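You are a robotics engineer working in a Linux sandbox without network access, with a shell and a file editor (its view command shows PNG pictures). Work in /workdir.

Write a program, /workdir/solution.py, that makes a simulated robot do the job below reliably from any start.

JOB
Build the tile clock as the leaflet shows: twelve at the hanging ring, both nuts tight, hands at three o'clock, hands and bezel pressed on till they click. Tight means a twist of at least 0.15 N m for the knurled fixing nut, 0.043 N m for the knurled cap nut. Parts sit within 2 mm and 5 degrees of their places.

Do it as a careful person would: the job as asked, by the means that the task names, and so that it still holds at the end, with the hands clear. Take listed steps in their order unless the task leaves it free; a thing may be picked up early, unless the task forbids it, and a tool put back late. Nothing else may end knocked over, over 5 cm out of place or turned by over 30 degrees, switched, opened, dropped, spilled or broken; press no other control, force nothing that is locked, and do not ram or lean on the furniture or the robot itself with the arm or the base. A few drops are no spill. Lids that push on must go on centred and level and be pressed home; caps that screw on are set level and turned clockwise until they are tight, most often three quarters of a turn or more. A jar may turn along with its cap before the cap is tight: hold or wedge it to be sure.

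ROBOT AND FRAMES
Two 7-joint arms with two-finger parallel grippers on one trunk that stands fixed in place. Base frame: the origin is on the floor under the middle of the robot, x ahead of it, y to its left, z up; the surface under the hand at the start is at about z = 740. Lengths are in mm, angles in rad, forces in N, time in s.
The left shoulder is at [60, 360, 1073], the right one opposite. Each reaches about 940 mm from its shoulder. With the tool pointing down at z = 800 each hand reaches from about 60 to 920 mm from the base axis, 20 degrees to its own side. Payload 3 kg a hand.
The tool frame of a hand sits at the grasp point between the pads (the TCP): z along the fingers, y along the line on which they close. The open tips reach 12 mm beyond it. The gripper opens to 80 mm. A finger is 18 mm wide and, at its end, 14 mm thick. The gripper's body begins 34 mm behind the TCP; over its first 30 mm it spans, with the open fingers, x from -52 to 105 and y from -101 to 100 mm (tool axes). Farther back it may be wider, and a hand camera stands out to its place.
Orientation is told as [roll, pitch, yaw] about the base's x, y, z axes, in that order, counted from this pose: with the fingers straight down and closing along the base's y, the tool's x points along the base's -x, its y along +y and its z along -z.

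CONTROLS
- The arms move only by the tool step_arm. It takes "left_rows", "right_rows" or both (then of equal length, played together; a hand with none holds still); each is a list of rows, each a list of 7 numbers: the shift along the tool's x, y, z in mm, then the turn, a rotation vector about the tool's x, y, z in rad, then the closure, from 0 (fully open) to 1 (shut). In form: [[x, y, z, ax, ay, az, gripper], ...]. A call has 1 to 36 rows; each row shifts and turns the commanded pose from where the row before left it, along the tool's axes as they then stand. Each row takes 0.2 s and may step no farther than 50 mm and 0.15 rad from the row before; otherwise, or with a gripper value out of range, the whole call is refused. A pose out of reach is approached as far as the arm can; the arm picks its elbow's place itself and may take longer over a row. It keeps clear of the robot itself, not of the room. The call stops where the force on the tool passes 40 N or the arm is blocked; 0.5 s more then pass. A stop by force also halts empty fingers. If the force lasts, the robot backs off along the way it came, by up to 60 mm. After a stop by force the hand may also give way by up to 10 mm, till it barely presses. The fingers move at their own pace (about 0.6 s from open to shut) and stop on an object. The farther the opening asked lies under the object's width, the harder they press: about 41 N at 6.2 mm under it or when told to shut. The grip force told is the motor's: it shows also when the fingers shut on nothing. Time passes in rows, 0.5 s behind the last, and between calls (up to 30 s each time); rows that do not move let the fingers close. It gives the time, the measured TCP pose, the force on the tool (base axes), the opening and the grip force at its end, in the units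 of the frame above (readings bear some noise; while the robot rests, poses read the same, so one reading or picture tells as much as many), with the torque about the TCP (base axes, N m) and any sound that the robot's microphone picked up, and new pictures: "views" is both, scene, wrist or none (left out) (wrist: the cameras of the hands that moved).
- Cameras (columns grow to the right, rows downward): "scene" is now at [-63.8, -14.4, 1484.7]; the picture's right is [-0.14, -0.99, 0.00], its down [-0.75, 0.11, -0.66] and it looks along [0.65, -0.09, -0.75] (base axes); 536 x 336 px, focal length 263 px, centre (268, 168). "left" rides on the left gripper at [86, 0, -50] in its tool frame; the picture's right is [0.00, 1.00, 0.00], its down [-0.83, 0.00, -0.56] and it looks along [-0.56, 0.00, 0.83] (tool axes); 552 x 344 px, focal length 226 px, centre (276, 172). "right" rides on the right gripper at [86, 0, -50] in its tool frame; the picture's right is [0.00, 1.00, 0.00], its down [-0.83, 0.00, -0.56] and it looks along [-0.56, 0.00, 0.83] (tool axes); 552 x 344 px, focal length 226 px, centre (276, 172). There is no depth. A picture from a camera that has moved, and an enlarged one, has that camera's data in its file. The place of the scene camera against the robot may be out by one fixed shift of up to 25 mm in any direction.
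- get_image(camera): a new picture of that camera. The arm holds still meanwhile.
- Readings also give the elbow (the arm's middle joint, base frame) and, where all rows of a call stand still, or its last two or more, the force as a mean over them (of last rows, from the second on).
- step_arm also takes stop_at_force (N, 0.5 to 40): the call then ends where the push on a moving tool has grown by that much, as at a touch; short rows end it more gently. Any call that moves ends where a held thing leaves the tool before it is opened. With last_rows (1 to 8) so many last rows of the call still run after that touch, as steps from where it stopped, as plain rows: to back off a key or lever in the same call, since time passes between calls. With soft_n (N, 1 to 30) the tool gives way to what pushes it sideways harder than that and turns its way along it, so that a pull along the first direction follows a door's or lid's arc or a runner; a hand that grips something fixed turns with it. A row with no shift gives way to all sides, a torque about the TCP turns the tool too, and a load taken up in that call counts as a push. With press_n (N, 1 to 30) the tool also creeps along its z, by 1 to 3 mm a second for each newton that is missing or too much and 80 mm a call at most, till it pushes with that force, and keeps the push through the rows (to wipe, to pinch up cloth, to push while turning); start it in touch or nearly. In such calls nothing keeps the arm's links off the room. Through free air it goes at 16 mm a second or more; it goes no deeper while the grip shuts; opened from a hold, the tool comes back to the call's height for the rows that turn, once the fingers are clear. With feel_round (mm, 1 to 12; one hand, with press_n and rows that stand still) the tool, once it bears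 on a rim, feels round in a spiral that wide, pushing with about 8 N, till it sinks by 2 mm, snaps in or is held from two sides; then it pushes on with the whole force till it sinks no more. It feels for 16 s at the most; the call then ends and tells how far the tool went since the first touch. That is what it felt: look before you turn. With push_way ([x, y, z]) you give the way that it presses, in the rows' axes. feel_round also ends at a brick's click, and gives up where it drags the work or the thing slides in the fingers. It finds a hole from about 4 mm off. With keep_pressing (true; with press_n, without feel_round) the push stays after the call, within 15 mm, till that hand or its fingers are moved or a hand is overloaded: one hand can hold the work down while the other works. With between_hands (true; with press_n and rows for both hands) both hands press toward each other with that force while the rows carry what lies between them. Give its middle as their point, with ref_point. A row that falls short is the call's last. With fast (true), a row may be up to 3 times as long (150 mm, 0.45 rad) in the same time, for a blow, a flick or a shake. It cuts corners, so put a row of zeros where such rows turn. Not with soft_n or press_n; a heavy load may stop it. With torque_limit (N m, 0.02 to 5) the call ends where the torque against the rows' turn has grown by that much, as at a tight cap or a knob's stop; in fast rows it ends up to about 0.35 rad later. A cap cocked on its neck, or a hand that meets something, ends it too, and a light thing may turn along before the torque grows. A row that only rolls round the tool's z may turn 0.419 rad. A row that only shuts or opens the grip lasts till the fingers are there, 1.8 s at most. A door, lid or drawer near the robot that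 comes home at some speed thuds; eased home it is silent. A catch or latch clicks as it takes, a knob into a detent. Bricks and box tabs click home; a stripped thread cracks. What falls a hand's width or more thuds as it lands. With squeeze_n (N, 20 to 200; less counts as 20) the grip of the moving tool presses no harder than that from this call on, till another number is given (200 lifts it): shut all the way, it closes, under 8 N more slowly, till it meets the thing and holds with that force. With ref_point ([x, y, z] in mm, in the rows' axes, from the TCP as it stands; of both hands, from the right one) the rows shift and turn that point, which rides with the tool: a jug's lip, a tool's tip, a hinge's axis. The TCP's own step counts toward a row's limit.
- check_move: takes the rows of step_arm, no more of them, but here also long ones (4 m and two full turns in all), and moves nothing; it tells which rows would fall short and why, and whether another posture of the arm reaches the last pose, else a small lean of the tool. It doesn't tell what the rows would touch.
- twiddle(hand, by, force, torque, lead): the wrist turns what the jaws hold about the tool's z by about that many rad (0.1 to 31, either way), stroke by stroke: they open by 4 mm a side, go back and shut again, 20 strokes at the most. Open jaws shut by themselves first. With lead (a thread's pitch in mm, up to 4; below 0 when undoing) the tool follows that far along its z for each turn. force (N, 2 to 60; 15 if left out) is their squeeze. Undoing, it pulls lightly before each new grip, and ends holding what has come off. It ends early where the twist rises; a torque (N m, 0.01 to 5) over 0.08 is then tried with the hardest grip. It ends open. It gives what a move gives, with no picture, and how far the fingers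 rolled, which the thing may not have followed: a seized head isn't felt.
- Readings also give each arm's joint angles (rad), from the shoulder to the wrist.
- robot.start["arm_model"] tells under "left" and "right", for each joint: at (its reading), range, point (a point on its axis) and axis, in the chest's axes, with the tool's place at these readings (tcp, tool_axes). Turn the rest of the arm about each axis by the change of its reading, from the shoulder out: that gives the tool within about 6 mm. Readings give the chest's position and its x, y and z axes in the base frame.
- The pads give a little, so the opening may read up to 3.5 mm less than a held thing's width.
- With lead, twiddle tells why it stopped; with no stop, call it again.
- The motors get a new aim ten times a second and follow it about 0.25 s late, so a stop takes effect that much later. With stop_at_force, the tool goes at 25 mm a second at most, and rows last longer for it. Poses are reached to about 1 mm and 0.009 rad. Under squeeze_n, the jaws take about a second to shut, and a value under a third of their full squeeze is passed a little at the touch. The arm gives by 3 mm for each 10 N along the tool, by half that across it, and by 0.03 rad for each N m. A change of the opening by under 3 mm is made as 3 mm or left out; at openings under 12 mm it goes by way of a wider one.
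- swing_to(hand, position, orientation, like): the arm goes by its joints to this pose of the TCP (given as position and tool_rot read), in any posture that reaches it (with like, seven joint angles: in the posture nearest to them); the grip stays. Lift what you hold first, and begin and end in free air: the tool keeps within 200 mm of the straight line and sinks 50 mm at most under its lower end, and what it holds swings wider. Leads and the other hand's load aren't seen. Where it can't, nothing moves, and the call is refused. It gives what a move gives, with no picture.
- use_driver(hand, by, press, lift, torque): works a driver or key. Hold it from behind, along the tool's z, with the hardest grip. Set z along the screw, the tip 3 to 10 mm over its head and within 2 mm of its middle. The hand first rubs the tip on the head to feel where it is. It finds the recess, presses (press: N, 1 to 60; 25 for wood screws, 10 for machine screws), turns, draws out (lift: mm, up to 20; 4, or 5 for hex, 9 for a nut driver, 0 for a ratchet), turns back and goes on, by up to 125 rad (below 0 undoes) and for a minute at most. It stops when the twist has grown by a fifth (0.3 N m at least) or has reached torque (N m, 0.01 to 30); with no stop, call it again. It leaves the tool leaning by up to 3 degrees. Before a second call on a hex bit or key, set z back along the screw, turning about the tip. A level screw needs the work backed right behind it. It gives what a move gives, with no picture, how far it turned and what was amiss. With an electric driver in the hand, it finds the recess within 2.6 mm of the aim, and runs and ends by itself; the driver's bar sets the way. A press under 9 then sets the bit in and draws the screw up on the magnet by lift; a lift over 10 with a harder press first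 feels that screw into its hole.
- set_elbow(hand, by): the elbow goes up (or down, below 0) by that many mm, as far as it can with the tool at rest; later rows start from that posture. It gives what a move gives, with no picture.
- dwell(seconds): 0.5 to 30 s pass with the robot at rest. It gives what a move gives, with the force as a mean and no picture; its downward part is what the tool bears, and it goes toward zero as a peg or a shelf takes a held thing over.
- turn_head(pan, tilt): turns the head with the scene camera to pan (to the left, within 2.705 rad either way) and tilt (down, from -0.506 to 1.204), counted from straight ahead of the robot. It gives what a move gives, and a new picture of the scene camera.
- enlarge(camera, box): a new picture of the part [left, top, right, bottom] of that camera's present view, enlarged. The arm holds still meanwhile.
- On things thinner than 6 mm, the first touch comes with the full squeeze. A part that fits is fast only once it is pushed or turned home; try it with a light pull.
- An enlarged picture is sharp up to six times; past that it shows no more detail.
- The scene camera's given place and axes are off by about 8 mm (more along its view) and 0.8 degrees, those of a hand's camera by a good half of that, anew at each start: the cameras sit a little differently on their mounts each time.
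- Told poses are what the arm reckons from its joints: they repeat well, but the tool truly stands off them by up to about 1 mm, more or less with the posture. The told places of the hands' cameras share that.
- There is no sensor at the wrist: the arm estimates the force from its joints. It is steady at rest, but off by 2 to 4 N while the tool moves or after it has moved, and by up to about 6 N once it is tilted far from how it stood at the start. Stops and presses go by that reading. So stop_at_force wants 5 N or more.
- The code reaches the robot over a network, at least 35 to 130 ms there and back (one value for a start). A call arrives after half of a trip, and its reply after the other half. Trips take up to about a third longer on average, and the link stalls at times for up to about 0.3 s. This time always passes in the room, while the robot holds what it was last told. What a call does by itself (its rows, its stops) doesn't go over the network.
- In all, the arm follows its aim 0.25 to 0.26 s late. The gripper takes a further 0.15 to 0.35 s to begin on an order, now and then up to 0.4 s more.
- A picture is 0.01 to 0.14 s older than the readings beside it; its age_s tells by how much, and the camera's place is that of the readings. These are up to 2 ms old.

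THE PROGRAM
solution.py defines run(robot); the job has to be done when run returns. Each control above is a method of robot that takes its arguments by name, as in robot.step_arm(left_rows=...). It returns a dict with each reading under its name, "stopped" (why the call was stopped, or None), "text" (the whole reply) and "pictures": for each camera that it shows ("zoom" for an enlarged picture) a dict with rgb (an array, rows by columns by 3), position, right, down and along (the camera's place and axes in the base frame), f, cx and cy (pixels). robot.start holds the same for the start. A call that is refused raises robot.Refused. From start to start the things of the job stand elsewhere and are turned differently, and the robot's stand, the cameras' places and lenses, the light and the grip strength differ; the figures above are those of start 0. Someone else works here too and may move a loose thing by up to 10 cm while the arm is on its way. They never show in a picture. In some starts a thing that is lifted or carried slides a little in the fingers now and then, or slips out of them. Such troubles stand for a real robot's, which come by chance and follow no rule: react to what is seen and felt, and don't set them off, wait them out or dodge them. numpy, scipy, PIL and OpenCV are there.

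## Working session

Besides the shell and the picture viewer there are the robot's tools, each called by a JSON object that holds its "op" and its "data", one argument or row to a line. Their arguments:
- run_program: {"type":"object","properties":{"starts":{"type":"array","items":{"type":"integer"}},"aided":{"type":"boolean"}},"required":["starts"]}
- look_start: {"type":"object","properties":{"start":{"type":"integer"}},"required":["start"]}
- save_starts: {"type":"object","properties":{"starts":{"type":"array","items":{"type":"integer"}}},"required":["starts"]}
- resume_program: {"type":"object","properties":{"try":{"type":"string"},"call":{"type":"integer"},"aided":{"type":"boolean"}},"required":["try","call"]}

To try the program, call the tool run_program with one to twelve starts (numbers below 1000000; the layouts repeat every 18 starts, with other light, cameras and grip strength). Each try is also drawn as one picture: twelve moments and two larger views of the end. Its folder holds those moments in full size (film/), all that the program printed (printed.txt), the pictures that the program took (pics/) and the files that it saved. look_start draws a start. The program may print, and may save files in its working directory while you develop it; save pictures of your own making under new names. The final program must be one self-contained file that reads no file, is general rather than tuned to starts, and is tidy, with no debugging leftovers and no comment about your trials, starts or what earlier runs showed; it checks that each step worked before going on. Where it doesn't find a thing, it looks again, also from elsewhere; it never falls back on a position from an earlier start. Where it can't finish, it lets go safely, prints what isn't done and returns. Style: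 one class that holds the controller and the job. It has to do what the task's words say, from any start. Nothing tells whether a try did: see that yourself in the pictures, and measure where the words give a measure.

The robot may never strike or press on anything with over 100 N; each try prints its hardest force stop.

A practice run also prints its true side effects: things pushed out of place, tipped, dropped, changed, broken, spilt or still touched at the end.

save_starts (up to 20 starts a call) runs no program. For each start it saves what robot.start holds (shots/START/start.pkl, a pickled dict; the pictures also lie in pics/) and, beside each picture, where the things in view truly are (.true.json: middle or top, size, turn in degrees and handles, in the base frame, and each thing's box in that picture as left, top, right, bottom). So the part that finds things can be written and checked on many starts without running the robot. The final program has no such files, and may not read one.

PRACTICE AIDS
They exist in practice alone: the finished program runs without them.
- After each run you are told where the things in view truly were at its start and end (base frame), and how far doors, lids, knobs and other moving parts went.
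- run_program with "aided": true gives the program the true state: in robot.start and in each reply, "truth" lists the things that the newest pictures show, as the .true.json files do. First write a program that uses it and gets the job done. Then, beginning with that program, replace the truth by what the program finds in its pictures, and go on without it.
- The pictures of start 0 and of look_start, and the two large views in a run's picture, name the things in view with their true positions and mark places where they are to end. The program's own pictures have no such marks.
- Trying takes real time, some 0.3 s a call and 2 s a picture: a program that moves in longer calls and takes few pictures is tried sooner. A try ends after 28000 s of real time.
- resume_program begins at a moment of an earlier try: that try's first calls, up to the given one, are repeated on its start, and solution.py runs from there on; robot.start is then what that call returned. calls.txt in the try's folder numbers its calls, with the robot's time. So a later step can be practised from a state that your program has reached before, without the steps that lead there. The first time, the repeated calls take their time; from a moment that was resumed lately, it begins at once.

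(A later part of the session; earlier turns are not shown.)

```bash
cd /workdir && sed -n 420,830p clock.py
```

```text
                return
            nudge = off * np.sign(error) * np.clip(np.abs(error), 0.55, 3)
            self.play([np.r_[nudge @ self.tool()[:3, :3], 0, 0, 0]])

    def posture(self, pose):
        """Joint angles for a tool pose with the elbow straight up, where it keeps clear of the wall."""
        upper, fore, axis = np.hypot(316, 82.5), np.hypot(384, 82.5), pose[:3, 2]
        bearing = self.bearing(self.hand, pose @ frame(z=-207))
        outward = np.array([np.cos(bearing), np.sin(bearing), 0])
        pitch = np.arctan2(-axis @ outward, -axis[2])
        wrist = pose[:3, 3] - 207 * axis - self.shoulder(self.hand)
        out, up = wrist @ outward - 88 * np.cos(pitch), wrist[2] + 88 * np.sin(pitch)
        span = min(np.hypot(out, up), upper + fore - 1)
        shoulder = np.arctan2(out, up) - np.arccos((upper ** 2 + span ** 2 - fore ** 2) / (2 * upper * span)) - 0.255
        elbow = np.arccos((span ** 2 - upper ** 2 - fore ** 2) / (2 * upper * fore)) + 0.467
        return [-SIDE[self.hand] * bearing, shoulder, 0, elbow, 0, np.pi - shoulder - elbow + pitch,
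                SIDE[self.hand] * self.wrist_turn(self.hand, pose) - np.pi / 4]

    def swing(self, pose):
        stopped = self.act("swing_to", hand=self.hand, position=pose[:3, 3].tolist(), like=self.posture(pose),
                           orientation=Rotation.from_matrix((pose @ FINGERS_DOWN)[:3, :3]).as_euler("xyz").tolist())["stopped"]
        if stopped:
            raise RuntimeError(stopped)

    def travel(self, goal):
        """Takes the empty hand over to a pose, in short swings, at the lowest height that clears everything."""
        obstacles = self.obstacles()
        sag = min(70 * self.now[self.hand + "_joint angles"][2] ** 2, 80)  # while a swivelled elbow comes upright
        for height in self.table + HOVER + sag + np.array([0, 30, 60, 100, 160, 240]):
            start, end = (at_height(pose, max(height, pose[2, 3])) for pose in (self.tool(), goal))
            way = self.between(start, end, 25)
            if all(self.clearance(pose, self.opening(), obstacles) > 6 for pose in way):
                break
        if start[2, 3] > self.tool()[2, 3] + 5:
            self.go(start, step=15)
        for leg in np.array_split(way, norm(end[:3, 3] - start[:3, 3]) // 180 + 1):
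            self.swing(leg[-1])
        if end[2, 3] > goal[2, 3] + 5:
            self.go(goal)

    def convey(self, goal):
        """Carries the load to above a pose, low over whatever lies below it, so that it has not far to fall."""
        start, obstacles, body = self.tool(), self.obstacles([self.load]), THINGS[self.load].body
        droop = 25 if self.load == "bezel" else 0
        load = carry(self.held, np.vstack([body, body * [1, 1, 0] - [0, 0, droop]]))

        def lowest(pose):
            z = self.table + 160
            while z > min(start[2, 3], self.table + 50) and self.clearance(at_height(pose, z - 2), self.opening(), obstacles, load) > 6:
                z -= 2
            return z

        way = [start] + self.between(start, at_height(goal, start[2, 3]), 20)
        self.go(*map(at_height, way, maximum_filter([lowest(pose) for pose in way], 3)), step=25)

    def jaws(self, opening, squeeze=200):
        self.closure[self.hand] = float(np.clip(1 - opening / 80, 0, 1))
        self.stay(2, squeeze_n=squeeze)

    def park(self):
        if apart(self.tool(), PARKED[self.hand]) > 20:
            self.rise()
            self.travel(PARKED[self.hand])

    def use(self, hand):
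        """Makes a hand the working one and takes the other out of its way."""
        self.hand = OTHER[hand]
        self.park()
        self.hand = hand

    def nearer_hand(self, pose):
        return min(HANDS, key=lambda hand: apart(frame(*self.shoulder(hand)), pose))

    # ---------------------------------------------------------------- the cameras

    def look(self, points=None, margin=0.0):
        """A picture from the working hand's camera, enlarged round the points where some are given."""
        tool = self.tool()
        if points is None:
            picture = self.act("get_image", camera=self.hand)["pictures"][self.hand]
        else:
            lens = self.lens[self.hand]
            size = np.array(lens["rgb"].shape[1::-1], float)
            points = np.vstack([points + shift for shift in grid((-margin, margin), (-margin, margin), (0,))])
            uv = np.clip(self.project({**lens, "eye": tool @ self.mount[self.hand]}, points), 0, size)
            half = size / 2 * np.clip(np.max(np.ptp(uv, axis=0) / size), 1 / 6, 0.99)
            middle = np.clip((uv.min(0) + uv.max(0)) / 2, half, size - half)
            box = np.r_[middle - half, middle + half].tolist()
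            picture = self.act("enlarge", camera=self.hand, box=box)["pictures"]["zoom"]
        axes = np.array([picture["right"], picture["down"], picture["along"]], float).T
        tool[:3, :3] = Rotation.from_matrix(axes @ CAMERA_MOUNT[:3, :3].T).as_matrix()
        view = {**picture, "tool": tool, "eye": tool @ self.mount[self.hand]}
        half = self.opening() / 2
        tip = grid((-10.5, 10.5), (half - 1.5, half + 16), (-12, 12.5))
        root = np.vstack([tip[tip[:, 2] < 0], grid((-14, 14), (half + 12, half + 62), (-36,))])
        return self.covered(view, [carry(tool, solid * [1, side, 1]) for solid in (tip, root) for side in (1, -1)])

    def look_at(self, name, pose, margin):
        return self.look(carry(pose, THINGS[name].edges[:, :3]), margin)

    def covered(self, view, solids):
        """The view with the pixels blanked that some convex solids hide."""
        mask = np.zeros(view["rgb"].shape[:2], np.uint8)
        for corners in solids:
            cv2.fillConvexPoly(mask, cv2.convexHull(np.rint(self.project(view, corners)).astype(np.int32)), 1)
        pixels = view["pixels"] if "pixels" in view else gaussian_filter(view["rgb"].astype(float), (0.9, 0.9, 0))
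        return {**view, "pixels": np.where(mask[..., None], np.nan, pixels)}

    @staticmethod
    def project(view, points):
        seen = carry(inv(view["eye"]), points)
        return seen[..., :2] / np.maximum(seen[..., 2:], 1.0) * view["f"] + [view["cx"] - 0.5, view["cy"] - 0.5]

    @staticmethod
    def sample(view, colour, uv):
        """Layers of weighted colour at some pixels; with a single layer, edges count by their sign."""
        layers = np.moveaxis(view["pixels"] @ colour.T, 2, 0)
        return np.array([map_coordinates(layer, [uv[..., 1], uv[..., 0]], order=1, cval=np.nan) for layer in layers])

    def search(self, view, shape, pose, half):
        """Scores and poses, best first, at which a shape shows within half of a level pose."""
        edges, grain = shape.edges, shape.grain
        size = int(norm(edges[:, :2], axis=1).max() / grain) + 2
        xs, ys = (np.arange(-n, n + 1) * grain for n in np.ceil(np.broadcast_to(half, 2) / grain) + size)
        plane = np.dstack([*np.meshgrid(xs, ys), np.full((len(ys), len(xs)), np.median(edges[:, 2]))])
        plan = self.sample(view, shape.colour, self.project(view, carry(pose, plane)))
        dy, dx = np.nan_to_num(np.gradient(plan, axis=(1, 2)))
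        power = min(len(plan), 2)
        field = np.sum((-dx - 1j * dy) ** power, 0) / np.sum(dx * dx + dy * dy + 16, 0) ** (power / 2)
        field = cv2.GaussianBlur(np.dstack([field.real, field.imag]).astype(np.float32), (0, 0), 0.8)
        scores = []
        for yaw in shape.yaws:
            turned = moved(frame(yaw=yaw), edges)
            normals = (turned[:, 3] + 1j * turned[:, 4]) ** power / len(edges)
            columns, rows = np.rint(turned[:, :2] / grain).astype(int).T + size
            pattern = np.zeros((2 * size + 1, 2 * size + 1, 2), np.float32)
            np.add.at(pattern, (rows, columns), np.c_[normals.real, normals.imag])
            scores.append(cv2.matchTemplate(field, pattern, cv2.TM_CCORR))
        best, which = np.max(scores, 0), np.argmax(scores, 0)
        peaks = zip(*np.nonzero((best == maximum_filter(best, size)) & (best > 0.2)))
        return [(best[r, c], pose @ frame(xs[c + size], ys[r + size], 0, shape.yaws[which[r, c]]))
                for r, c in sorted(peaks, key=lambda peak: -best[peak])]

    def match(self, view, shape, pose, span):
        """Where the picture changes most steeply across each edge, within span mm of its expected place.

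        A wall that faces the camera is taken at its foot.
        """
        edges = shape.edges.copy()
        eye = carry(inv(pose), view["eye"][:3, 3])
        edges[:, 2] -= edges[:, 9] * (np.sum((eye - edges[:, :3]) * edges[:, 3:6], 1) > 0)
        placed = moved(pose, edges)
        uv = self.project(view, placed[:, :3])
        along, outward = (self.project(view, placed[:, :3] + 0.1 * way) - uv for way in (placed[:, 6:9], placed[:, 3:6]))
        across = along[:, ::-1] * [1, -1] / np.maximum(norm(along, axis=1, keepdims=True), 1e-9)
        across *= np.sign(np.sum(outward * across, 1, keepdims=True))
        scale = view["f"] / np.maximum(carry(inv(view["eye"]), placed[:, :3])[:, 2], 1.0)
        reach = np.clip(span * np.median(scale), 2.5, 60)
        steps = np.arange(-reach - 1, reach + 1.25, 0.5)
        profile = self.sample(view, shape.colour, uv[:, None] + steps[:, None] * across[:, None])
        fall = profile[..., :-2] - profile[..., 2:]
        fall = fall[0] if len(fall) == 1 else norm(fall, axis=0)
        shown = ~np.isnan(fall).any(1)
        fall = np.nan_to_num(fall)
        peak = np.clip(fall.argmax(1), 1, fall.shape[1] - 2)
        before, top, after = (fall[np.arange(len(fall)), peak + k] for k in (-1, 0, 1))
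        offset = steps[peak + 1] + 0.25 * (before - after) / np.minimum(before - 2 * top + after, -1e-6)
        found = shown & (top > 3) & (top >= before) & (top >= after)
        return SimpleNamespace(points=edges[found, :3], uv=(uv + offset[:, None] * across)[found],
                               across=across[found], scale=scale[found], shown=shown.sum())

    def misses(self, view, pose, matched):
        """How far, in mm, a posed thing's edges lie from where they were matched."""
        return np.sum((self.project(view, carry(pose, matched.points)) - matched.uv) * matched.across, 1) / matched.scale

    @staticmethod
    def softened(misses, scale):
        return np.sign(misses) * np.sqrt(np.log1p((misses / scale) ** 2))

    def fit(self, views, shape, pose, slack, spans=(3, 1.5, 0.7)):
        """Fits a shape's edges to pictures; slack is the play sideways, in height, in tilt and in turn.

        Gives the share of the edges in sight that agree, in the worst of the pictures, and the pose.
        """
        slack = np.array(slack, float)[[0, 0, 1, 2, 2, 3]]
        change = np.zeros(6)
        for span in spans:
            pairs = [(view, self.match(view, shape, pose @ twist(change * slack), span)) for view in views]

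            def misses(x):
                return np.concatenate([self.misses(view, pose @ twist(x * slack), matched) for view, matched in pairs])

            weight = 4 / np.sqrt(16 + len(misses(change)))
            change = least_squares(lambda x: np.r_[weight * self.softened(misses(x), 0.05 + span / 8), x],
                                   change, max_nfev=15).x
        pose = pose @ twist(change * slack)
        return min(np.sum(np.abs(self.misses(view, pose, matched)) < 0.25 + 0.7 / matched.scale)
                   / max(matched.shown, len(shape.edges) / 4) for view, matched in pairs), pose

    def spot(self, view, name, guess, half, astray=False):
        """The best fit of a thing within half of a guess; one that has gone astray may lie higher, lower or aslant."""
        shape = THINGS[name]
        starts = [guess] + [pose for _, pose in self.search(view, shape, level(guess), half)[:2]]
        slack = (*((10, 10, 0.1) if astray else (4, 0.5, 0.005)), 0.001 if shape.round else 0.1)
        return surest(self.fit([view], shape, start, slack) for start in starts)

    def identify(self, view, kind, pose):
        """The name of the thing at a pose, or None: a tile goes by its numeral, a nut by its colour."""
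        if kind in ("tile", *NUMERALS):
            face = self.sample(view, GREY, self.project(view, carry(pose, FACE_POINTS)))[0]
            if np.isnan(face).any() or face.std() < 3:
                return None
            likeness = {numeral: -np.corrcoef(face, THINGS[numeral].ink)[0, 1] for numeral in NUMERALS}
            numeral = max(likeness, key=likeness.get)
            return numeral if likeness[numeral] > 0.7 else None
        if kind in POINTERS:
            return max(POINTERS, key=lambda name: self.fit([view], THINGS[name], pose, (1, 1, 0.01, 0.02), (1.5, 0.7))[0])
        if hasattr(THINGS[kind], "tint"):
            expected = THINGS[kind].tint
            red, _, blue = self.sample(view, COLOUR, self.project(view, carry(pose, expected.points)))
            shades = ((red - blue) / (red + blue + 1))[red < 245]
            if len(shades) > 10 and not expected.least < np.median(shades) < expected.most:
                return None
        return kind

    # ---------------------------------------------------------------- finding things

    def bezel_is_on(self):
        places = self.everything()
        return "bezel" in places and "case" in places and apart(places["bezel"], places["case"]) < 10

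    def dial(self, view, case):
        """The case's edges as they show in a view, with the parts fitted so far."""
        sight = carry(inv(case), view["eye"][:3, 3]) - RIM[:, :3]
        behind_tiles = (np.sum(sight * RIM[:, 3:6], 1) < -1.1 * sight[:, 2]) & bool(self.fitted)
        edges = [RING] + ([] if self.bezel_is_on() else [RIM[~behind_tiles]])
        for hour, numeral in enumerate(NUMERALS):
            if numeral in self.fitted:
                edges.append(moved(self.fitted[numeral], THINGS[numeral].marks[::3]))
            else:
                beside = [NUMERALS[(hour + step) % 12] in self.fitted for step in (1, -1)]
                hidden = beside[0] & (POCKET[:, 4] > 0.9) | beside[1] & (POCKET[:, 4] < -0.9)
                edges.append(moved(frame(yaw=-hour * HOUR), POCKET[~hidden]))
        return thing(np.vstack(edges), BRASS, turns(12))

    def fit_case(self, view, guess, spans=(2.5, 1.2, 0.7)):
        if self.mount[self.hand] is CAMERA_MOUNT:
            share, pose = self.sweep_dial(view, guess)
        else:
            share, pose = self.fit([view], self.dial(view, guess), guess, (5, 0.5, 0.001, 0.05), spans)
        return share, level(pose)

    def sweep_dial(self, view, guess):
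        """Fits the dial freely, for a camera whose place is not yet known well enough to trust distances."""
        dial = thing(self.dial(view, guess).edges, BRASS, (-0.03, -0.015, 0, 0.015, 0.03), grain=1.5)
        starts = [found for rise in range(-20, 21, 4) for found in self.search(view, dial, frame(z=rise) @ guess, 30)[:1]]
        return self.fit([view], dial, surest(starts or [(0, guess)])[1], (5, 5, 0.02, 0.03), (4, 2, 1))

    def spot_case(self, view, guess):
        """The best fit of the case near a guess of its middle; the hanging ring tells its turn."""
        outline, inset = ("bezel", THINGS["bezel"].seat) if self.bezel_is_on() else ("case", frame())
        middle = level(self.spot(view, outline, guess @ inset, 20)[1] @ inv(inset))
        poses = [pose for _, pose in self.search(view, thing(RING, BRASS, turns(360), grain=1.5), middle, 0)]
        if self.fitted or not poses:
            poses.append(frame(*middle[:3, 3], heading(self.places.get("case", middle))))
        return surest(self.fit_case(view, pose @ frame(yaw=turn), (4, 2, 1)) for pose in poses for turn in (0, -0.05, 0.05))

    def recognise(self, kind, guess, astray):
        """Takes a closer look at a likely spot; gives the name of the thing there, which is noted, or None."""
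        view = self.look_at(kind, guess, 30 if kind == "case" else 15)
        share, pose = self.spot_case(view, guess) if kind == "case" else self.spot(view, kind, guess, 10, astray)
        name = self.identify(view, kind, pose)
        if share < (0.55 if astray else 0.5) or name is None or name in self.fitted:
            return None
        self.note(name, pose)
        return name

    def scan(self, wanted, astray=False, near=None):
        """Seeks things in one picture, a wide one or one enlarged round a place; gives those that are still wanted."""
        view, wanted = self.look() if near is None else self.look(near[None, :3, 3], 160), list(wanted)
        middle = frame(*(view["tool"] if near is None else near)[:2, 3], self.table)
        half = 1.25 * (view["tool"][2, 3] - self.table) if near is None else 110
        kinds = {name: "tile" if name in NUMERALS else name for name in wanted}
        for kind in dict.fromkeys(kinds.values()):
            shape = THINGS["bezel" if kind == "case" and self.bezel_is_on() else kind]
            if hasattr(shape, "zone"):
                for score, pose in self.search(view, shape, at_height(shape.zone[0], self.table), shape.zone[1])[:1]:
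                    if score > 0.75:
                        self.places[kind] = pose
                        wanted.remove(kind)
                continue
            floors = [DIAL_HEIGHT] if kind == "case" else [0, 15, 30, 45] if astray else [0]
            guesses = [(score - (0 if near is None else apart(guess, near) / 600), guess) for floor in floors
                       for score, guess in self.search(view, shape, frame(z=floor) @ middle, half)]
            known = [pose for name, pose in self.everything().items()
                     if kind == "tile" and name in NUMERALS and name not in wanted]
            chances = 4 if astray else 2
            for _, guess in sorted(guesses, key=lambda found: -found[0]):
                if not chances or kind not in [kinds[name] for name in wanted]:
                    break
                if all(self.off_sight(view, guess[:3, 3], pose[:3, 3]) > 8 for pose in known):
                    name = self.recognise(kind, guess, astray)
                    known.append(guess)
                    chances -= name not in wanted
                    wanted = [other for other in wanted if other != name]
        return wanted

    @staticmethod
    def off_sight(view, target, point):
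        """How far a point lies from the line of sight to a target."""
        sight = target - view["eye"][:3, 3]
        return norm(np.cross(point - target, sight)) / norm(sight)

    def find(self, wanted, astray=False):
        """Seeks things from one station after another; gives those that were not found."""
        for hand, x, y in STATIONS:
            if wanted:
                self.use(hand)
                self.travel(upright(x, y, self.table + OVERVIEW))
                wanted = self.scan(wanted, astray)
        return wanted

    def viewpoint(self, middle, turn, lean, back, above):
        """A tool pose with the camera on a thing, drawn back to where the arm reaches it and has room."""
        yaw = self.bearing(self.hand, middle) + turn * SIDE[self.hand]
        pose = upright(0, 0, 0, yaw, lean)
        pose[:3, 3] = middle[:3, 3] + carry(frame(yaw=yaw), (-back, 0, above)) - carry(pose, CAMERA_MOUNT[:3, 3])
        homeward = frame(*carry(frame(yaw=self.bearing(self.hand, middle)), (-10, 0, 3)))
        obstacles = self.obstacles()
        for _ in range(40):
            if self.reach(self.hand, pose) < 10 or self.clearance(pose, 80, obstacles) < 15:
                pose = homeward @ pose
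        return pose

    def seek(self, name):
        """Finds a thing afresh: from several sides round where it was last seen, then from all stations."""
        if name in self.places:
            last = at_height(self.places[name], self.table)
            self.use(self.nearer_hand(last))
            self.jaws(80)
            for near, (turn, above) in product([last] * (name in STEPS) + [None], ((0, 260), (-1.5, 220), (1.2, 220))):
                self.travel(self.viewpoint(last, turn, 0, 0.5 * above, above))
                if not self.scan([name], name in STEPS, near):
                    return
        if self.find([name], name in STEPS):
            raise RuntimeError(f"the {name} is nowhere to be seen")

    def calibrate(self):
        """Finds how the working hand's camera sits on its mount, and the table's height, from views of the dial."""
        case, pairs = at_height(self.places["case"], self.table + DIAL_HEIGHT), []
        self.jaws(80)
        for station in CALIBRATION:
            self.travel(self.viewpoint(case, *station))
            view = self.look_at("case", case, 5)
            share, pose = self.sweep_dial(view, case)
            if share > 0.6:
                pairs.append((view, self.match(view, self.dial(view, pose), pose, 1)))
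        if len(pairs) < 4:
            raise RuntimeError("too few views of the dial")

        def misses(x):
            off = [self.misses({**view, "eye": view["tool"] @ CAMERA_MOUNT @ twist(x[:6])}, case @ twist(x[6:12]), matched)
                   - x[12] / matched.scale for view, matched in pairs]
            return np.r_[0.3 * self.softened(np.concatenate(off), 0.3), x[:3] / 8, x[3:6] / 0.01, x[8] / 5, x[9:11] / 0.003]

        x = least_squares(misses, np.zeros(13), x_scale="jac").x
        self.mount[self.hand] = CAMERA_MOUNT @ twist(x[:6])
        self.places["case"] = level(case @ twist(x[6:12]))
        self.heights[self.hand] = self.places["case"][2, 3] - DIAL_HEIGHT

    def track_case(self):
        """Measures the case afresh from where the hand is; gives the picture."""
        case = self.places["case"]
        view = self.look_at("case", case, 10)
        if self.load:
            body = THINGS[self.load].body
            solids = BEZEL_PIECES if self.load == "bezel" else [np.vstack([body + [0, 0, 2], body - [0, 0, 12]])]
            view = self.covered(view, carry(view["tool"] @ self.held, solids))
        share, pose = self.fit_case(view, at_height(case, self.table + DIAL_HEIGHT))
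        if share < 0.5:
            share, pose = self.spot_case(view, at_height(case, self.table + DIAL_HEIGHT))
        if share < 0.5:
            raise RuntimeError("the case is not where it was")
        self.places["case"] = pose
        return view

    # ---------------------------------------------------------------- handling parts

    def plan(self, name, source, target):
        """The easiest way to take a part from one pose to another: strain, hand, grip and the pose it ends in."""
        part, options = THINGS[name], []
        around, beside = (self.obstacles([name, "case", *self.fitted] if apart(pose, self.seat(name)) < 6 else [name],
                                         above=pose[2, 3] + 2) for pose in (source, target))
        for hand in HANDS:
            picks = [self.strain(hand, level(source) @ grip, part.width + 10, around) for grip in part.grips]
            puts = [self.strain(hand, target @ grip, part.width + 7, beside) for grip in part.grips]
            pairs = [(np.argmin(picks), np.argmin(puts))] if part.round else [(k, k) for k in range(len(picks))]
            options += [SimpleNamespace(strain=picks[a] + puts[b], hand=hand, grip=part.grips[a],
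                                        end=target @ part.grips[b] @ inv(part.grips[a])) for a, b in pairs]
        return min(options, key=lambda option: option.strain)

    def seat(self, name):
        return self.places["case"] @ THINGS[name].seat

    def riders(self, name):
        """The things that move when one is pushed over the table."""
        if name == "board":
            return [part for part in ON_BOARD if part in self.places
                    and apart(self.places[part], self.places[name] @ THINGS[part].rest) < 5]
        return list(self.fitted) if name == "case" else []
```

```bash
cd /workdir && sed -n 830,1260p clock.py
```

```text
    def room(self, name):
        """A function that tells how far a thing at some pose would lie from all the others."""
        others = cKDTree(self.obstacles([name, *self.riders(name)])[:, :2])
        return lambda pose: others.query(carry(pose, THINGS[name].body)[:, :2])[0].min()

    def slide_goal(self, name, strain, farthest):
        """The near spot of least strain to which a thing can be pushed in a straight line."""
        start, room = self.places[name], self.room(name)
        least, options = min(room(start) - 0.5, 10), []
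        for yaw in turns(16):
            for length in np.arange(10, farthest + 1, 10):
                spot = frame(length * np.cos(yaw), length * np.sin(yaw)) @ start
                if room(spot) < least:
                    break
                options.append((strain(spot) + length / 40, spot))
        cost, spot = min(options, key=lambda option: option[0], default=(np.inf, None))
        if cost == np.inf:
            raise RuntimeError(f"there is nowhere to push the {name}")
        return spot

    def slide(self, name, spot):
        """Drags a thing over the table: the case by its spindle, a flat thing under the shut fingertips."""
        start, riders, opening = self.places[name], self.riders(name), 24 * (name == "case")
        around = self.obstacles([name, *riders])
        near = around if name == "case" else self.obstacles([name])
        options = []
        for hand, yaw, lean in product(HANDS, turns(16), (0, 0.15, 0.3)):
            touch = frame(*THINGS[name].handle) @ upright(0, 0, 0, yaw, lean) @ frame(-9 * (lean > 0), 0, -FINGERTIP)
            options.append((self.strain(hand, start @ touch, opening, near) + lean
                            + self.strain(hand, spot @ touch, opening, around), hand, touch))
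        strain, hand, touch = min(options, key=lambda option: option[0])
        if strain == np.inf:
            raise RuntimeError(f"no hand gets at the {name}")
        self.use(hand)
        self.jaws(opening)
        self.travel(at_height(start @ touch, self.table + HOVER))
        pose = self.glance(name)[1]
        if self.lower(frame(z=-4 * (name != "case")) @ level(pose) @ touch) > 7:
            raise RuntimeError(f"something is in the way over the {name}")
        self.jaws(0)
        shift = frame(*(spot[:2, 3] - pose[:2, 3]))
        self.places.update({other: shift @ self.places[other] for other in [name, *riders] if other in self.places})
        pressed = frame(z=-3.5 * (name != "case")) @ self.tool()
        self.go(pressed, shift @ pressed, step=6)
        self.jaws(opening)
        self.rise()
        self.glance(name)

    def glance(self, name):
        """Checks from where the hand is that a thing lies where it was last seen; gives the picture and its pose."""
        if name == "case":
            return self.track_case(), self.places[name]
        view = self.look_at(name, self.places[name], 15)
        share, pose = self.spot(view, name, self.places[name], 15)
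        if share < 0.5 or self.identify(view, name, pose) != name:
            raise RuntimeError(f"the {name} is not where it was")
        self.note(name, pose)
        return view, pose

    def note(self, name, pose):
        if name == "board":
            parts = self.riders(name) if name in self.places else ON_BOARD
            self.places.update({part: pose @ THINGS[part].rest for part in parts})
        self.places[name] = at_height(pose, max(pose[2, 3], self.table - 1))

    def spare_reach(self, case):
        """How much reach is left at the farthest of the work that remains on a case at some pose."""
        spare = [self.reach(self.nearer_hand(self.places["board"]), case @ upright(0, 0, 25))]
        spare += [max(self.reach(hand, case @ THINGS[name].seat @ THINGS[name].grips[0]) for hand in HANDS)
                  for name in NUMERALS if name not in self.fitted]
        return min(spare)

    def draw_case_near(self):
        if self.spare_reach(self.places["case"]) < 3:
            self.slide("case", self.slide_goal("case", lambda spot: 0 if self.spare_reach(spot) > 15 else np.inf, 200))

    def free_spots(self, name):
        room = self.room(name)
        spots = [frame(x, y, self.table) for x in range(340, 700, 60) for y in range(-360, 200, 60)]
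        return [spot @ frame(yaw=yaw) for spot in spots if room(spot) > 40 and apart(spot, self.places["case"]) > 110
                for yaw in (turns(1) if THINGS[name].round else turns(8))]

    def bring(self, name):
        """Gets a part to where one hand can both take and fit it: by pushing it or by setting it down elsewhere."""
        pose, seat = self.places[name], self.seat(name)
        if name in self.riders("board"):
            rest = THINGS[name].rest
            self.slide("board", self.slide_goal("board", lambda spot: self.plan(name, spot @ rest, seat).strain, 40))
        elif self.plan(name, pose, pose).strain == np.inf:
            self.slide(name, self.slide_goal(name, lambda spot: min(
                self.plan(name, spot, seat).strain, self.plan(name, spot, spot).strain + 3), 160))
        else:
            plans = [(self.plan(name, pose, spot), self.plan(name, spot, seat)) for spot in self.free_spots(name)]
            first, second = min(plans, key=lambda pair: pair[0].strain + pair[1].strain)
            if first.strain + second.strain == np.inf:
                raise RuntimeError(f"there is nowhere to set the {name} down")
            self.use(first.hand)
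            self.pick(name, first.grip)
            self.set_down(first.end)

    def set_down(self, pose):
        goal = pose @ inv(self.held)
        self.convey(goal)
        self.lower(frame(z=-2) @ goal)
        self.release()
        self.rise()

    def holds(self, name):
        return abs(self.opening() - THINGS[name].width + 1) < 3

    def pick(self, name, grip):
        part, pose = THINGS[name], self.places[name]
        self.jaws(part.width + 10)
        self.travel(at_height(resting(pose) @ grip, self.table + HOVER))
        high, pose = self.glance(name)
        if self.lower(frame(z=part.rise) @ resting(pose) @ grip) > 3:
            raise RuntimeError(f"something is in the way over the {name}")
        low = self.look_at(name, pose, 4)
        turn = 0.001 if part.round else 0.03
        share, pose = surest([self.fit([high, low], part, pose, (2, 0.4, 0.005, turn), (1.5, 0.7)),
                              self.fit([high, low], part, pose, (4, 4, 0.03, turn))], 0.1)
        if share < 0.4:
            raise RuntimeError(f"the {name} is not where it was")
        self.places[name] = pose
        goal = self.off_table(resting(pose) @ grip)
        short = self.lower(goal)
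        if short < (5.5 if name == "bezel" else 3):
            self.settle(frame(z=short * (short > 1.5)) @ goal)
            self.jaws(0)
        if not self.holds(name):
            self.balked.append(goal)
            raise RuntimeError(f"the fingers do not get hold of the {name}")
        self.load, self.held = name, inv(self.tool()) @ pose
        self.held[1, 3] = inv(grip)[1, 3]
        if name == "bezel":  # the jaws square its wall up
            self.held = inv(frame(z=self.tool()[2, 3] - (pose @ grip)[2, 3]) @ grip)
        self.go(frame(z=part.rise) @ self.tool(), step=8)

    def check_load(self):
        """Measures how the part sits in the fingers now: it may have slid down, and a clock hand may have turned."""
        part = THINGS[self.load]
        if not self.holds(self.load):
            raise RuntimeError(f"the {self.load} is out of the fingers")
        if self.load == "bezel":
            return
        view = self.look_at(self.load, frame(z=-2) @ self.tool() @ self.held, 8)
        pose, slack = view["tool"] @ self.held, (0.4, 3, 0.01, 0.001 if part.round else 0.03)
        turned = (0, -0.13, 0.13, -0.26, 0.26) if self.load in POINTERS else (0,)
        fits = [self.fit([view], part, frame(z=-drop) @ pose @ frame(yaw=yaw), slack, (2, 1, 0.6))
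                for drop in (0, 3, 6) for yaw in turned]
        if max(share for share, _ in fits) < 0.4:
            fits.append(self.spot(view, self.load, pose, 10, astray=True))
        share, pose = surest(fits, 0.06)
        if share > 0.4:
            self.held = inv(view["tool"]) @ pose

    def release(self):
        self.jaws(THINGS[self.load].width + 7)
        self.places[self.load] = self.tool() @ self.held
        self.load = None

    def offer(self, seat):
        """Lowers the held part toward a seat in the case until it bears there or on its catch."""
        part = THINGS[self.load]

        def gap():
            return (self.tool() @ self.held)[2, 3] - (self.places["case"] @ seat)[2, 3]

        for attempt in range(3):
            self.convey(self.places["case"] @ seat @ inv(self.held))
            self.track_case()
            self.check_load()
            above = self.places["case"] @ frame(z=part.entry + 1.5) @ seat @ inv(self.held)
            if self.lower(above) < 6:
                self.settle(above, self.held[:3, 3])
                self.sink(gap() + 2)
            if gap() > part.drop:
                self.check_load()
            if part.drop < gap() < part.entry + 3:
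                self.stay(4, press_n=8, feel_round=2 + attempt)
            if gap() < part.drop:
                return
        raise RuntimeError(f"the {self.load} does not go in")

    def measure(self, name):
        """Looks for a part on its seat or above it; tells whether it shows there, and notes its pose."""
        part = THINGS[name]
        self.rise()
        self.track_case()
        seat, lifts = self.seat(name), np.arange(0, part.entry + 1, 3)
        view = self.look(np.vstack([carry(frame(z=lift) @ seat, part.edges[:, :3]) for lift in lifts]), 6)
        shape = thing(np.vstack([TILE_FACE, part.marks]), GREY, part.yaws) if name in NUMERALS else part
        slack, spans = ((0.4, 2, 0.01), (2, 1, 0.6)) if name in ON_BOARD else ((2, 1, 0.02), (4, 2, 1, 0.6))
        fits = [self.fit([view], shape, frame(z=lift) @ seat, (*slack, 0.001 if part.round else 0.05), spans)
                for lift in lifts]
        share, pose = surest([(share * (self.identify(view, name, pose) == name), pose) for share, pose in fits])
        if share > 0.35:
            self.places[name] = pose
        return share > 0.35

    def sits(self, name, height):
        """Whether a part was last seen true to its seat, and no higher above it than given."""
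        off = inv(self.seat(name)) @ self.places[name]
        return (apart(off, frame()) < 1.8 and -3 < off[2, 3] < height + 1.8 and tilt(off) < (0.018 if name == "bezel" else 0.04)
                and (THINGS[name].round or abs(heading(off)) < 0.05))

    def confirm(self, name, height):
        if not (self.measure(name) and self.sits(name, height)):
            raise RuntimeError(f"the {name} does not sit right")

    def screw(self, name):
        """Runs a nut down the whole of its thread, then turns it on with a firm grip until the fingers slip on it."""
        part, thread, seat = THINGS[name], THINGS[name].thread, self.seat(name)
        lead, start = thread.pitch / (2 * np.pi), min(self.places[name][2, 3] - seat[2, 3], part.catch)

        def take_up(height):
            yaw = self.bearing(self.hand, seat) - SIDE[self.hand] * np.pi / 4 + 1.2
            goal = upright(*seat[:2, 3], seat[2, 3] + max(height, 0) + part.grips[0][2, 3], yaw)
            if self.tool()[2, 3] > goal[2, 3] + 20:
                self.travel(at_height(goal, self.table + HOVER))
                self.lower(goal)
            self.go(goal, step=10)
            self.settle(goal)

        self.jaws(part.width + 10)
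        rolled = 0.0
        for _ in range(8):
            take_up(start - lead * rolled)
            reply = self.act("twiddle", hand=self.hand, by=7.4, lead=thread.pitch, force=thread.squeeze, torque=thread.torque)
            self.closure[self.hand] = 1 - self.opening() / 80
            rolled += reply["fingers rolled"]
            if reply["stopped"] and rolled > part.catch / lead - 2:
                break
        take_up(0)
        self.jaws(0, thread.last_squeeze)
        gripped = self.holds(name)
        self.play([[0, 0, 0, 0, 0, 0.08]] * 32)
        self.jaws(part.width + 10)
        if not gripped or rolled < part.catch / lead - 2 and start > part.catch - 1:
            raise RuntimeError(f"the {name} has not run down its thread")

    def touches(self, name):
        """Where and how wide the fingertips bear on a part to push it straight down: on both sides of the spindle."""
        top = frame(*carry(self.seat(name), (0, 0, THINGS[name].top + FINGERTIP)))
        if name != "bezel":
            return {self.hand: top @ upright(0, 0, 0, heading(self.seat(name) @ self.grip_for(name)))}, 8.5
        around = self.obstacles([name, "case", *self.fitted])
        pairs = [{hand: top @ frame(yaw=yaw) @ upright(0, 95 * SIDE[hand], 0, -SIDE[hand] * np.pi / 2) for hand in HANDS}
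                 for yaw in np.linspace(-0.5, 0.5, 11)]
        return min(pairs, key=lambda pair: sum(self.strain(hand, pair[hand], 0, around) for hand in HANDS)), 0

    def grip_for(self, name):
        return min(THINGS[name].grips, key=lambda grip: abs(self.wrist_turn(self.hand, self.seat(name) @ grip)))

    def press(self, name):
        """Pushes a part down harder and harder until it snaps home."""
        touches, opening = self.touches(name)
        for self.hand in sorted(touches, key=lambda hand: hand != self.hand):
            touch = touches[self.hand]
            clear = frame(z=THINGS[name].entry + 2) @ touch
            self.jaws(opening)
            self.travel(at_height(touch, self.table + HOVER))
            self.lower(clear)
            self.settle(clear)
            self.lower(touch)
        for force in (12, 18, 24, 30):
            if not self.snapped:
                self.act("step_arm", press_n=force, **{hand + "_rows": [[0] * 6 + [self.closure[hand]]] * 6 for hand in touches})
        self.rise()
        self.use(self.hand)
        if not self.snapped:
            raise RuntimeError(f"the {name} has not snapped home")

    def fetch(self, name):
        """Takes a part to its seat and lets it go there."""
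        self.draw_case_near()
        for _ in range(3):
            plan = self.plan(name, self.places[name], self.seat(name))
            if plan.strain < np.inf:
                break
            self.bring(name)
        else:
            raise RuntimeError(f"no hand can both take and fit the {name}")
        seat = inv(self.places["case"]) @ plan.end
        self.use(plan.hand)
        self.pick(name, plan.grip)
        self.offer(seat)
        self.release()

    def install(self, name):
        part = THINGS[name]
        if not self.sits(name, part.catch):
            self.fetch(name)
            self.confirm(name, part.catch)
        if hasattr(part, "thread"):
            self.screw(name)
        elif part.catch and not self.snapped:
            self.press(name)
        if part.catch:
            self.confirm(name, 0)
        self.fitted[name] = inv(self.places["case"]) @ self.places.pop(name)

    # ---------------------------------------------------------------- the job

    def let_go(self):
        """Frees the working hand, setting down what it still holds, and lifts both hands."""
        self.stay(4)
        if self.load and self.opening() > 3:
            spot = min(self.free_spots(self.load), key=lambda spot: apart(spot, self.tool()))
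            self.set_down(frame(*spot[:3, 3], heading(self.tool() @ self.held)))
        elif self.load:
            self.places[self.load], self.load = self.tool() @ self.held, None
        self.jaws(min(self.opening() + 7, 80))
        for self.hand in (OTHER[self.hand], self.hand):
            self.rise()

    def recover(self, name):
        """After a mishap: finds the case and the part afresh."""
        self.let_go()
        if name in ON_BOARD:
            self.seek("board")
        self.seek("case")
        if name in self.places and apart(self.places[name], self.seat(name)) < 20:
            self.travel(self.viewpoint(self.seat(name), 0, 0, 90, 130))
            if self.measure(name):
                return
        self.seek(name)

    def survey(self):
        if "case" in self.find(["case", "leaflet"]):
            raise RuntimeError("the case is nowhere to be seen")
        for hand in HANDS[::-1]:
            self.use(hand)
            self.calibrate()
        self.find(["leaflet", "wall", "board", "bezel", *NUMERALS])
        self.surveyed = True

    def complete(self, name):
        """Tries a step until it is done, eight times at the most; tells whether it is."""
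        self.snapped, self.balked = False, []
        for attempt in range(8):
            try:
                if not self.surveyed:
                    self.survey()
                if attempt or name not in self.places:
                    self.recover(name)
                self.install(name)
                return True
            except Exception as trouble:
                print(f"{name}: {trouble}")
        return False

    def withdraw(self):
        for step in (self.let_go, self.park, lambda: self.use(self.hand)):
            try:
                step()
            except Exception as trouble:
                print(f"withdrawing: {trouble}")

    def build(self):
        for name in STEPS:
            if name not in self.fitted and not self.complete(name):
                break
        self.withdraw()
        undone = [name for name in STEPS if name not in self.fitted]
        print("Not done: " + ", ".join(undone) if undone else "The clock is built.")


def run(robot):
    ClockBuilder(robot).build()
```

```bash
cd /workdir && cat harness.py && cat edit.py && cat tmp/rs.sh tmp/bs.sh tmp/lg.sh tmp/seg.sh tmp/ms.py && cat tmp/sv.py tmp/ov.py && df -h . | tail -1
```

```text
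"""dev harness: traces ClockBuilder, saves state per call and views"""
import sys,os,time,pickle,traceback,functools,importlib,json
sys.path.insert(0,'/workdir')
import clock
from clock import *
np.set_printoptions(precision=2,suppress=True,linewidth=200)
def u6(P):
    x=untwist(P); x[3:]=np.degrees(x[3:]); return x
def p6(P):
    if P[2,2]<0: P=P@FINGERS_DOWN
    t=np.degrees(untwist(inv(level(P))@P)[3:5])
    return '(%.1f %.1f %.1f|%.1f|%.1f %.1f)'%(*P[:3,3],np.degrees(heading(P)),*t)
def fmt(a):
    if isinstance(a,np.ndarray) and a.shape==(4,4): return p6(a)
    if isinstance(a,(float,np.floating)): return '%.2f'%a
    if isinstance(a,dict): return 'v%s'%a['id'] if 'id' in a else '{..}'
    if isinstance(a,(list,tuple)): return '['+' '.join(map(fmt,a[:20]))+']'
    if isinstance(a,SimpleNamespace): return next((k for k,v in THINGS.items() if v is a),'shape')
    if isinstance(a,np.ndarray): return str(a) if a.size<7 else 'arr'
    return str(a)
STATE=('lens','mount','closure','hand','table','snaps','places','fitted','load','held')
QUIET={'off_table','act','tool','opening','shoulder','bearing','wrist_turn','reach','obstacles','clearance','strain','between','play','stay','move','go','look','look_at','covered','project','sample','search','match','misses','softened','dial','viewpoint','fit_case','use','park','rise','jaws','ground','holding','seat','riders','room','note','spare_reach','free_spots','draw_case_near','everything','posture','swing','nearer_hand','bezel_is_on','holds','grip_for','touches','complete'}
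class Traced(ClockBuilder):
    def __init__(self,robot,resume=None):
        self.calls=0; self.depth=0; self.views=[]; self.t0=time.time(); self.states={}
        if resume:
            d,n=resume; d=rundir(d)
            S=pickle.load(open(f'/workdir/runs/{d}/states.pkl','rb'))
            robot.start=dict(robot.start); robot.start['pictures']=S['lens']
        ClockBuilder.__init__(self,robot)
        if resume:
            self.__dict__.update(pickle.loads(S[n])); self.calls=n
            self.surveyed='board' in self.places; self.balked=[]
            if 'table' in self.__dict__: t=self.__dict__.pop('table'); self.heights={'left':t,'right':t+1}
    def say(self,*a): print(' '*self.depth+' '.join(map(fmt,a)))
    def act(self,control,**args):
        self.states[self.calls]=pickle.dumps({k:v for k,v in self.__dict__.items() if k not in ('robot','now','lens','views','states','calls','depth','t0')})
        r=ClockBuilder.act(self,control,**args); self.calls+=1
        extra={k:v for k,v in args.items() if k not in('left_rows','right_rows','box','camera','hand','squeeze_n')}
        if r.get('stopped') or r.get('heard') or control=='twiddle' or 'press_n' in extra:
            self.say(f'#{self.calls}',control,str(extra),self.tool(),'F',str(self.now[self.hand+'_contact_force']),'w',self.opening(),'|',str(r.get('stopped'))[:110].replace('stopped in ',''),'| heard',r.get('heard'),r.get('fingers rolled',''))
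        return r
    def look(self,*a,**k):
        v=ClockBuilder.look(self,*a,**k); v['id']=len(self.views); v['call']=self.calls
        self.views.append({**{k:x for k,x in v.items() if k!='pixels'},'mask':np.packbits(np.isnan(v['pixels'][...,0])),'hand':self.hand,'opening':self.opening()}); return v
    def save(self):
        self.states[self.calls]=pickle.dumps({k:v for k,v in self.__dict__.items() if k not in ('robot','now','lens','views','states','calls','depth','t0')})
        pickle.dump({**self.states,'lens':self.lens},open('states.pkl','wb'))
        pickle.dump([{**v,'rgb':cv2.imencode('.png',v['rgb'])[1]} for v in self.views],open('views.pkl','wb'))
def traced(name):
    f=getattr(ClockBuilder,name)
    @functools.wraps(f)
    def g(self,*a,**k):
        leaf=name in('fit','identify','sits','lower','settle','plan','travel')
        if not leaf and name not in('spot','spot_case'): self.say(f'#{self.calls} t{self.now["clock"]:.0f} r{time.time()-self.t0:.0f}',self.hand[0].upper(),name,*a)
        self.depth+=1
        try: r=f(self,*a,**k)
        except Exception as e:
            if not getattr(e,'told',0):
                self.say('!!',name,e,self.tool(),str(self.now[self.hand+'_joint angles']),'' if type(e) is RuntimeError else 'BUG? '+repr(e)+str([(f.name,f.lineno) for f in traceback.extract_tb(e.__traceback__)][-4:])); e.told=1
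            raise
        finally: self.depth-=1
        if name=='fit': self.say('fit',a[0],a[1],r[0],r[1],'d',inv(a[2])@r[1])
        elif name in('settle','travel'): self.say(name,self.tool(),'err',str(self.tool()[:3,3]-a[0][:3,3]),'q',str(np.array(self.now[self.hand+'_joint angles'])))
        elif name=='plan':
            if sys._getframe(1).f_code.co_name=='fetch': self.say('plan',r.strain,r.hand,r.grip)
        elif name=='sits': self.say('sits',a[0],r,inv(self.seat(a[0]))@self.places[a[0]])
        elif name=='identify':
            if sys._getframe(1).f_code.co_name!='measure': self.say(name,a[0],r)
        elif leaf: self.say(name,*a[:1],'->',r)
        elif r is not None and not isinstance(r,dict) and name not in('spot','glance','spot_case'): self.say(' ->',r)
        if name in('pick','check_load'): self.say(' held',FINGERS_DOWN@self.held,'w',self.opening(),self.now[self.hand+'_grasp_force'])
        if name=='calibrate': self.say(' mount',str(u6(inv(CAMERA_MOUNT)@self.mount[self.hand])),self.places['case'])
        return r
    return g
for n,f in list(vars(ClockBuilder).items()):
    if callable(f) and not n.startswith('_') and n not in QUIET and not isinstance(f,staticmethod): setattr(Traced,n,traced(n))
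def inject(plan):
    '''plan: {name: fraction}; lets that part slip once, at that share of its carry to the case'''
    plan=dict(plan); go=ClockBuilder.go
    def faulty(self,*goals,**o):
        if self.load in plan and sys._getframe(1).f_code.co_name=='convey' and len(goals)>4:
            k=max(1,int(plan.pop(self.load)*len(goals))); poses=[self.tool()]
            for g in goals[:k+2]: poses+=self.between(poses[-1],g,25)
            poses=poses[:37]; rows=[[*map(float,untwist(inv(a)@b)),1.0] for a,b in zip(poses,poses[1:])]
            for r in rows[-4:]: r[6]=1-(THINGS[self.load].width+4)/80
            self.act('step_arm',**{self.hand+'_rows':rows}); self.say('INJECT',self.load,self.tool()@self.held); self.jaws(0)
            raise RuntimeError('the held thing left the tool (injected)')
        return go(self,*goals,**o)
    Traced.go=faulty
def main(robot,job=lambda b:b.build(),resume=None):
    out=sys.stdout; sys.stdout=open('log.txt','w',buffering=1)
    b=Traced(robot,resume)
    try: job(b)
    except Exception as e: print('EXC',repr(e),[(f.name,f.lineno) for f in traceback.extract_tb(e.__traceback__) if 'harness' not in f.filename])
    finally:
        b.save(); print('END calls',b.calls,'views',len(b.views),'real',round(time.time()-b.t0),'fitted',len(b.fitted))
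        sys.stdout=out; print('fitted',len(b.fitted),'calls',b.calls,'real',round(time.time()-b.t0))
def rundir(run):
    if '_' in run and 'start' not in run: run=run.replace('_','_start')
    L=sorted(os.listdir('/workdir/runs'))
    return run if run in L else [x for x in L if x.startswith(run)][-1]
def load(run):
    d=rundir(run)
    V=pickle.load(open(f'/workdir/runs/{d}/views.pkl','rb'))
    for v in V: v['rgb']=cv2.imdecode(v['rgb'],1)
    return V,pickle.load(open(f'/workdir/runs/{d}/states.pkl','rb'))
def full(v):
    m=np.unpackbits(v['mask'])[:v['rgb'].shape[0]*v['rgb'].shape[1]].reshape(v['rgb'].shape[:2])
    return {**v,'pixels':np.where(m[...,None],np.nan,gaussian_filter(v['rgb'].astype(float),(.9,.9,0)))}
def offline(S,call):
    b=ClockBuilder.__new__(ClockBuilder); b.__dict__.update(pickle.loads(S[call])); return b
"""helpers for editing clock.py: sub(old,new), method(name,text) replaces a method, after(name,text) inserts"""
import re
P='/workdir/clock.py'
def sub(a,b,n=1):
    s=open(P).read(); assert s.count(a)>=1,('missing',a); assert n==0 or s.count(a)==n,(s.count(a),a); open(P,'w').write(s.replace(a,b))
def span(s,name):
    m=re.search(r'(    @staticmethod\n)?    def '+name+r'\(',s); assert m,name
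    e=re.search(r'\n\n(    def |    @|    # ---|\ndef )',s[m.end():]); return m.start(),m.end()+e.start()+1
def method(name,text):
    s=open(P).read(); a,b=span(s,name); t=text.strip('\n')
    open(P,'w').write(s[:a]+(t+'\n' if t else '')+s[b+(0 if t else 1):])
def after(name,text):
    s=open(P).read(); a,b=span(s,name); open(P,'w').write(s[:b]+'\n'+text.strip('\n')+'\n'+s[b:])
# rs.sh [run call]: write the dev solution.py (resume or from scratch)
cd /workdir
if [ -n "$1" ]; then r=",resume=('$1',$2)"; fi
printf "import sys; sys.path.insert(0,'/workdir')\nfrom harness import *\ndef run(robot): main(robot$r)\n" > solution.py
python3 -c "import harness"
# batch summary: troubles per run
for d in $(ls -d /workdir/runs/${1}* | sort -V); do echo "== $(basename $d) $(tail -2 $d/log.txt | tr '\n' ' ' | cut -c1-110)"
awk '{if(match($0,/#[0-9]+/)) c=substr($0,RSTART,RLENGTH)} /^[A-Za-z ]+: /&&!/^Not done/{print "   " c " " substr($0,1,110)} /BUG|INJECT/{print "   " c " " substr($0,1,300)}' $d/log.txt | uniq -f1 -c | cut -c5-; done
# brief log: lg.sh [run prefix] [width]
for d in $(ls -d /workdir/runs/${1}* | tail -${3:-1}); do echo "== $d"
grep -E 'EXC|INJECT|mount|install|step_arm|twiddle|sits|!!|Error|END|slide |recover|set_down|^[a-zA-Z]' $d/log.txt | grep -v 'recognise\|as much as was asked.*heard None' | awk '/sits/{if(p!~/install/)print; p=$0; next}{print; p=$0}' | sed -e 's/| heard None *$//' -e "s/step_arm {'stop_at_force': 7}/stop/" -e 's/row [0-9]* (\(left\|right\) hand): //' -e 's/^ *//' -e "s/twiddle {.*}/twiddle/" -e 's/ F \[[^]]*\]//' | cut -c1-${2:-150} | awk '/^sits/{printf " %s",$0; next} {printf "\n%s",$0}'; echo; done
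# seg.sh run fromcall tocall : detailed log between two call numbers
r=$(echo $1 | sed -E 's/_([0-9])/_start\1/'); d=/workdir/runs/$r; [ -d $d ] || d=$(ls -d /workdir/runs/${r}* | tail -1)
awk -v a=$2 -v b=$3 '{if(match($0,/#[0-9]+/)) c=substr($0,RSTART+1,RLENGTH-1)+0} c>=a&&c<=b' $d/log.txt | grep -v 'travel (\|read v\|release\|fetch\|track_case$\|check_load$\|glance\|sink\|sweep_dial' | sed -e 's/ q \[.*//' -e 's/| row [0-9]* ([a-z]* hand): the force on the tool changed by as much as was asked.*| heard/|/' -e "s/step_arm {'stop_at_force': 7}/stop/" -e 's/^ *//' -e 's/ d (.*//' | uniq | cut -c1-${4:-140}
# collect measure views: (run, name, view id)
import sys,re,glob; sys.path.insert(0,'/workdir')
from tmp.ov import *
def measures(run):
    L=open(f'/workdir/runs/{run}/log.txt').read(); out=[]
    for m in re.finditer(r'measure ([A-Za-z ]+)\n((?:.*\n)*?)\s*(-> (True|False)|!!)',L):
        ids=re.findall(r'fit \[v(\d+)\]',m.group(2))
        if m.group(4) and ids: out.append((m.group(1),int(ids[-1])))
    return out
if __name__=='__main__':
    D=[]
    for d in sorted(glob.glob('/workdir/runs/04[06]*')):
        run=os.path.basename(d); V,S=load(run)
        for name,i in measures(run):
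            v=V[i]; b=offline(S,v['call']); D.append((run,name,{**v,'rgb':cv2.imencode('.png',v['rgb'])[1]},b.places['case']))
    pickle.dump(D,open('/workdir/tmp/measures.pkl','wb')); print(len(D))
import sys; sys.path.insert(0,'/workdir')
from harness import *
from vis import hcat,show
V,_=load('' if len(sys.argv)<2 or sys.argv[1]=='-' else sys.argv[1])
if len(sys.argv)>2: V=eval('V['+sys.argv[2]+']') if ':' in sys.argv[2] else [V[int(i)] for i in sys.argv[2].split(',')]
n=int(sys.argv[3]) if len(sys.argv)>3 else 4
w=1480//n if n>2 else 700
S=[cv2.putText(cv2.resize(v['rgb'],(w,w*344//552),interpolation=cv2.INTER_AREA),str(v['id']),(3,14),0,.5,(0,255,0),1) for v in V]
while len(S)%n: S.append(S[0]*0)
show('/workdir/tmp/a.png',np.vstack([hcat(S[i:i+n]) for i in range(0,len(S),n)]))
import sys; sys.path.insert(0,'/workdir')
from harness import *
from vis import hcat,show
def draw(b,v,shape,pose,sc=2,col=(0,255,0),im=None):
    if im is None: im=cv2.resize(v['rgb'],None,fx=sc,fy=sc,interpolation=cv2.INTER_CUBIC)
    e=shape.edges.copy(); eye=carry(inv(pose),v['eye'][:3,3]); e[:,2]-=e[:,9]*(np.sum((eye-e[:,:3])*e[:,3:6],1)>0)
    for u in (b.project(v,carry(pose,e[:,:3]))+.5)*sc-.5: cv2.circle(im,tuple(np.rint(u).astype(int).tolist()),1,col,-1)
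    return im
/dev/vda        252G  4.4G   77G   6% /
```

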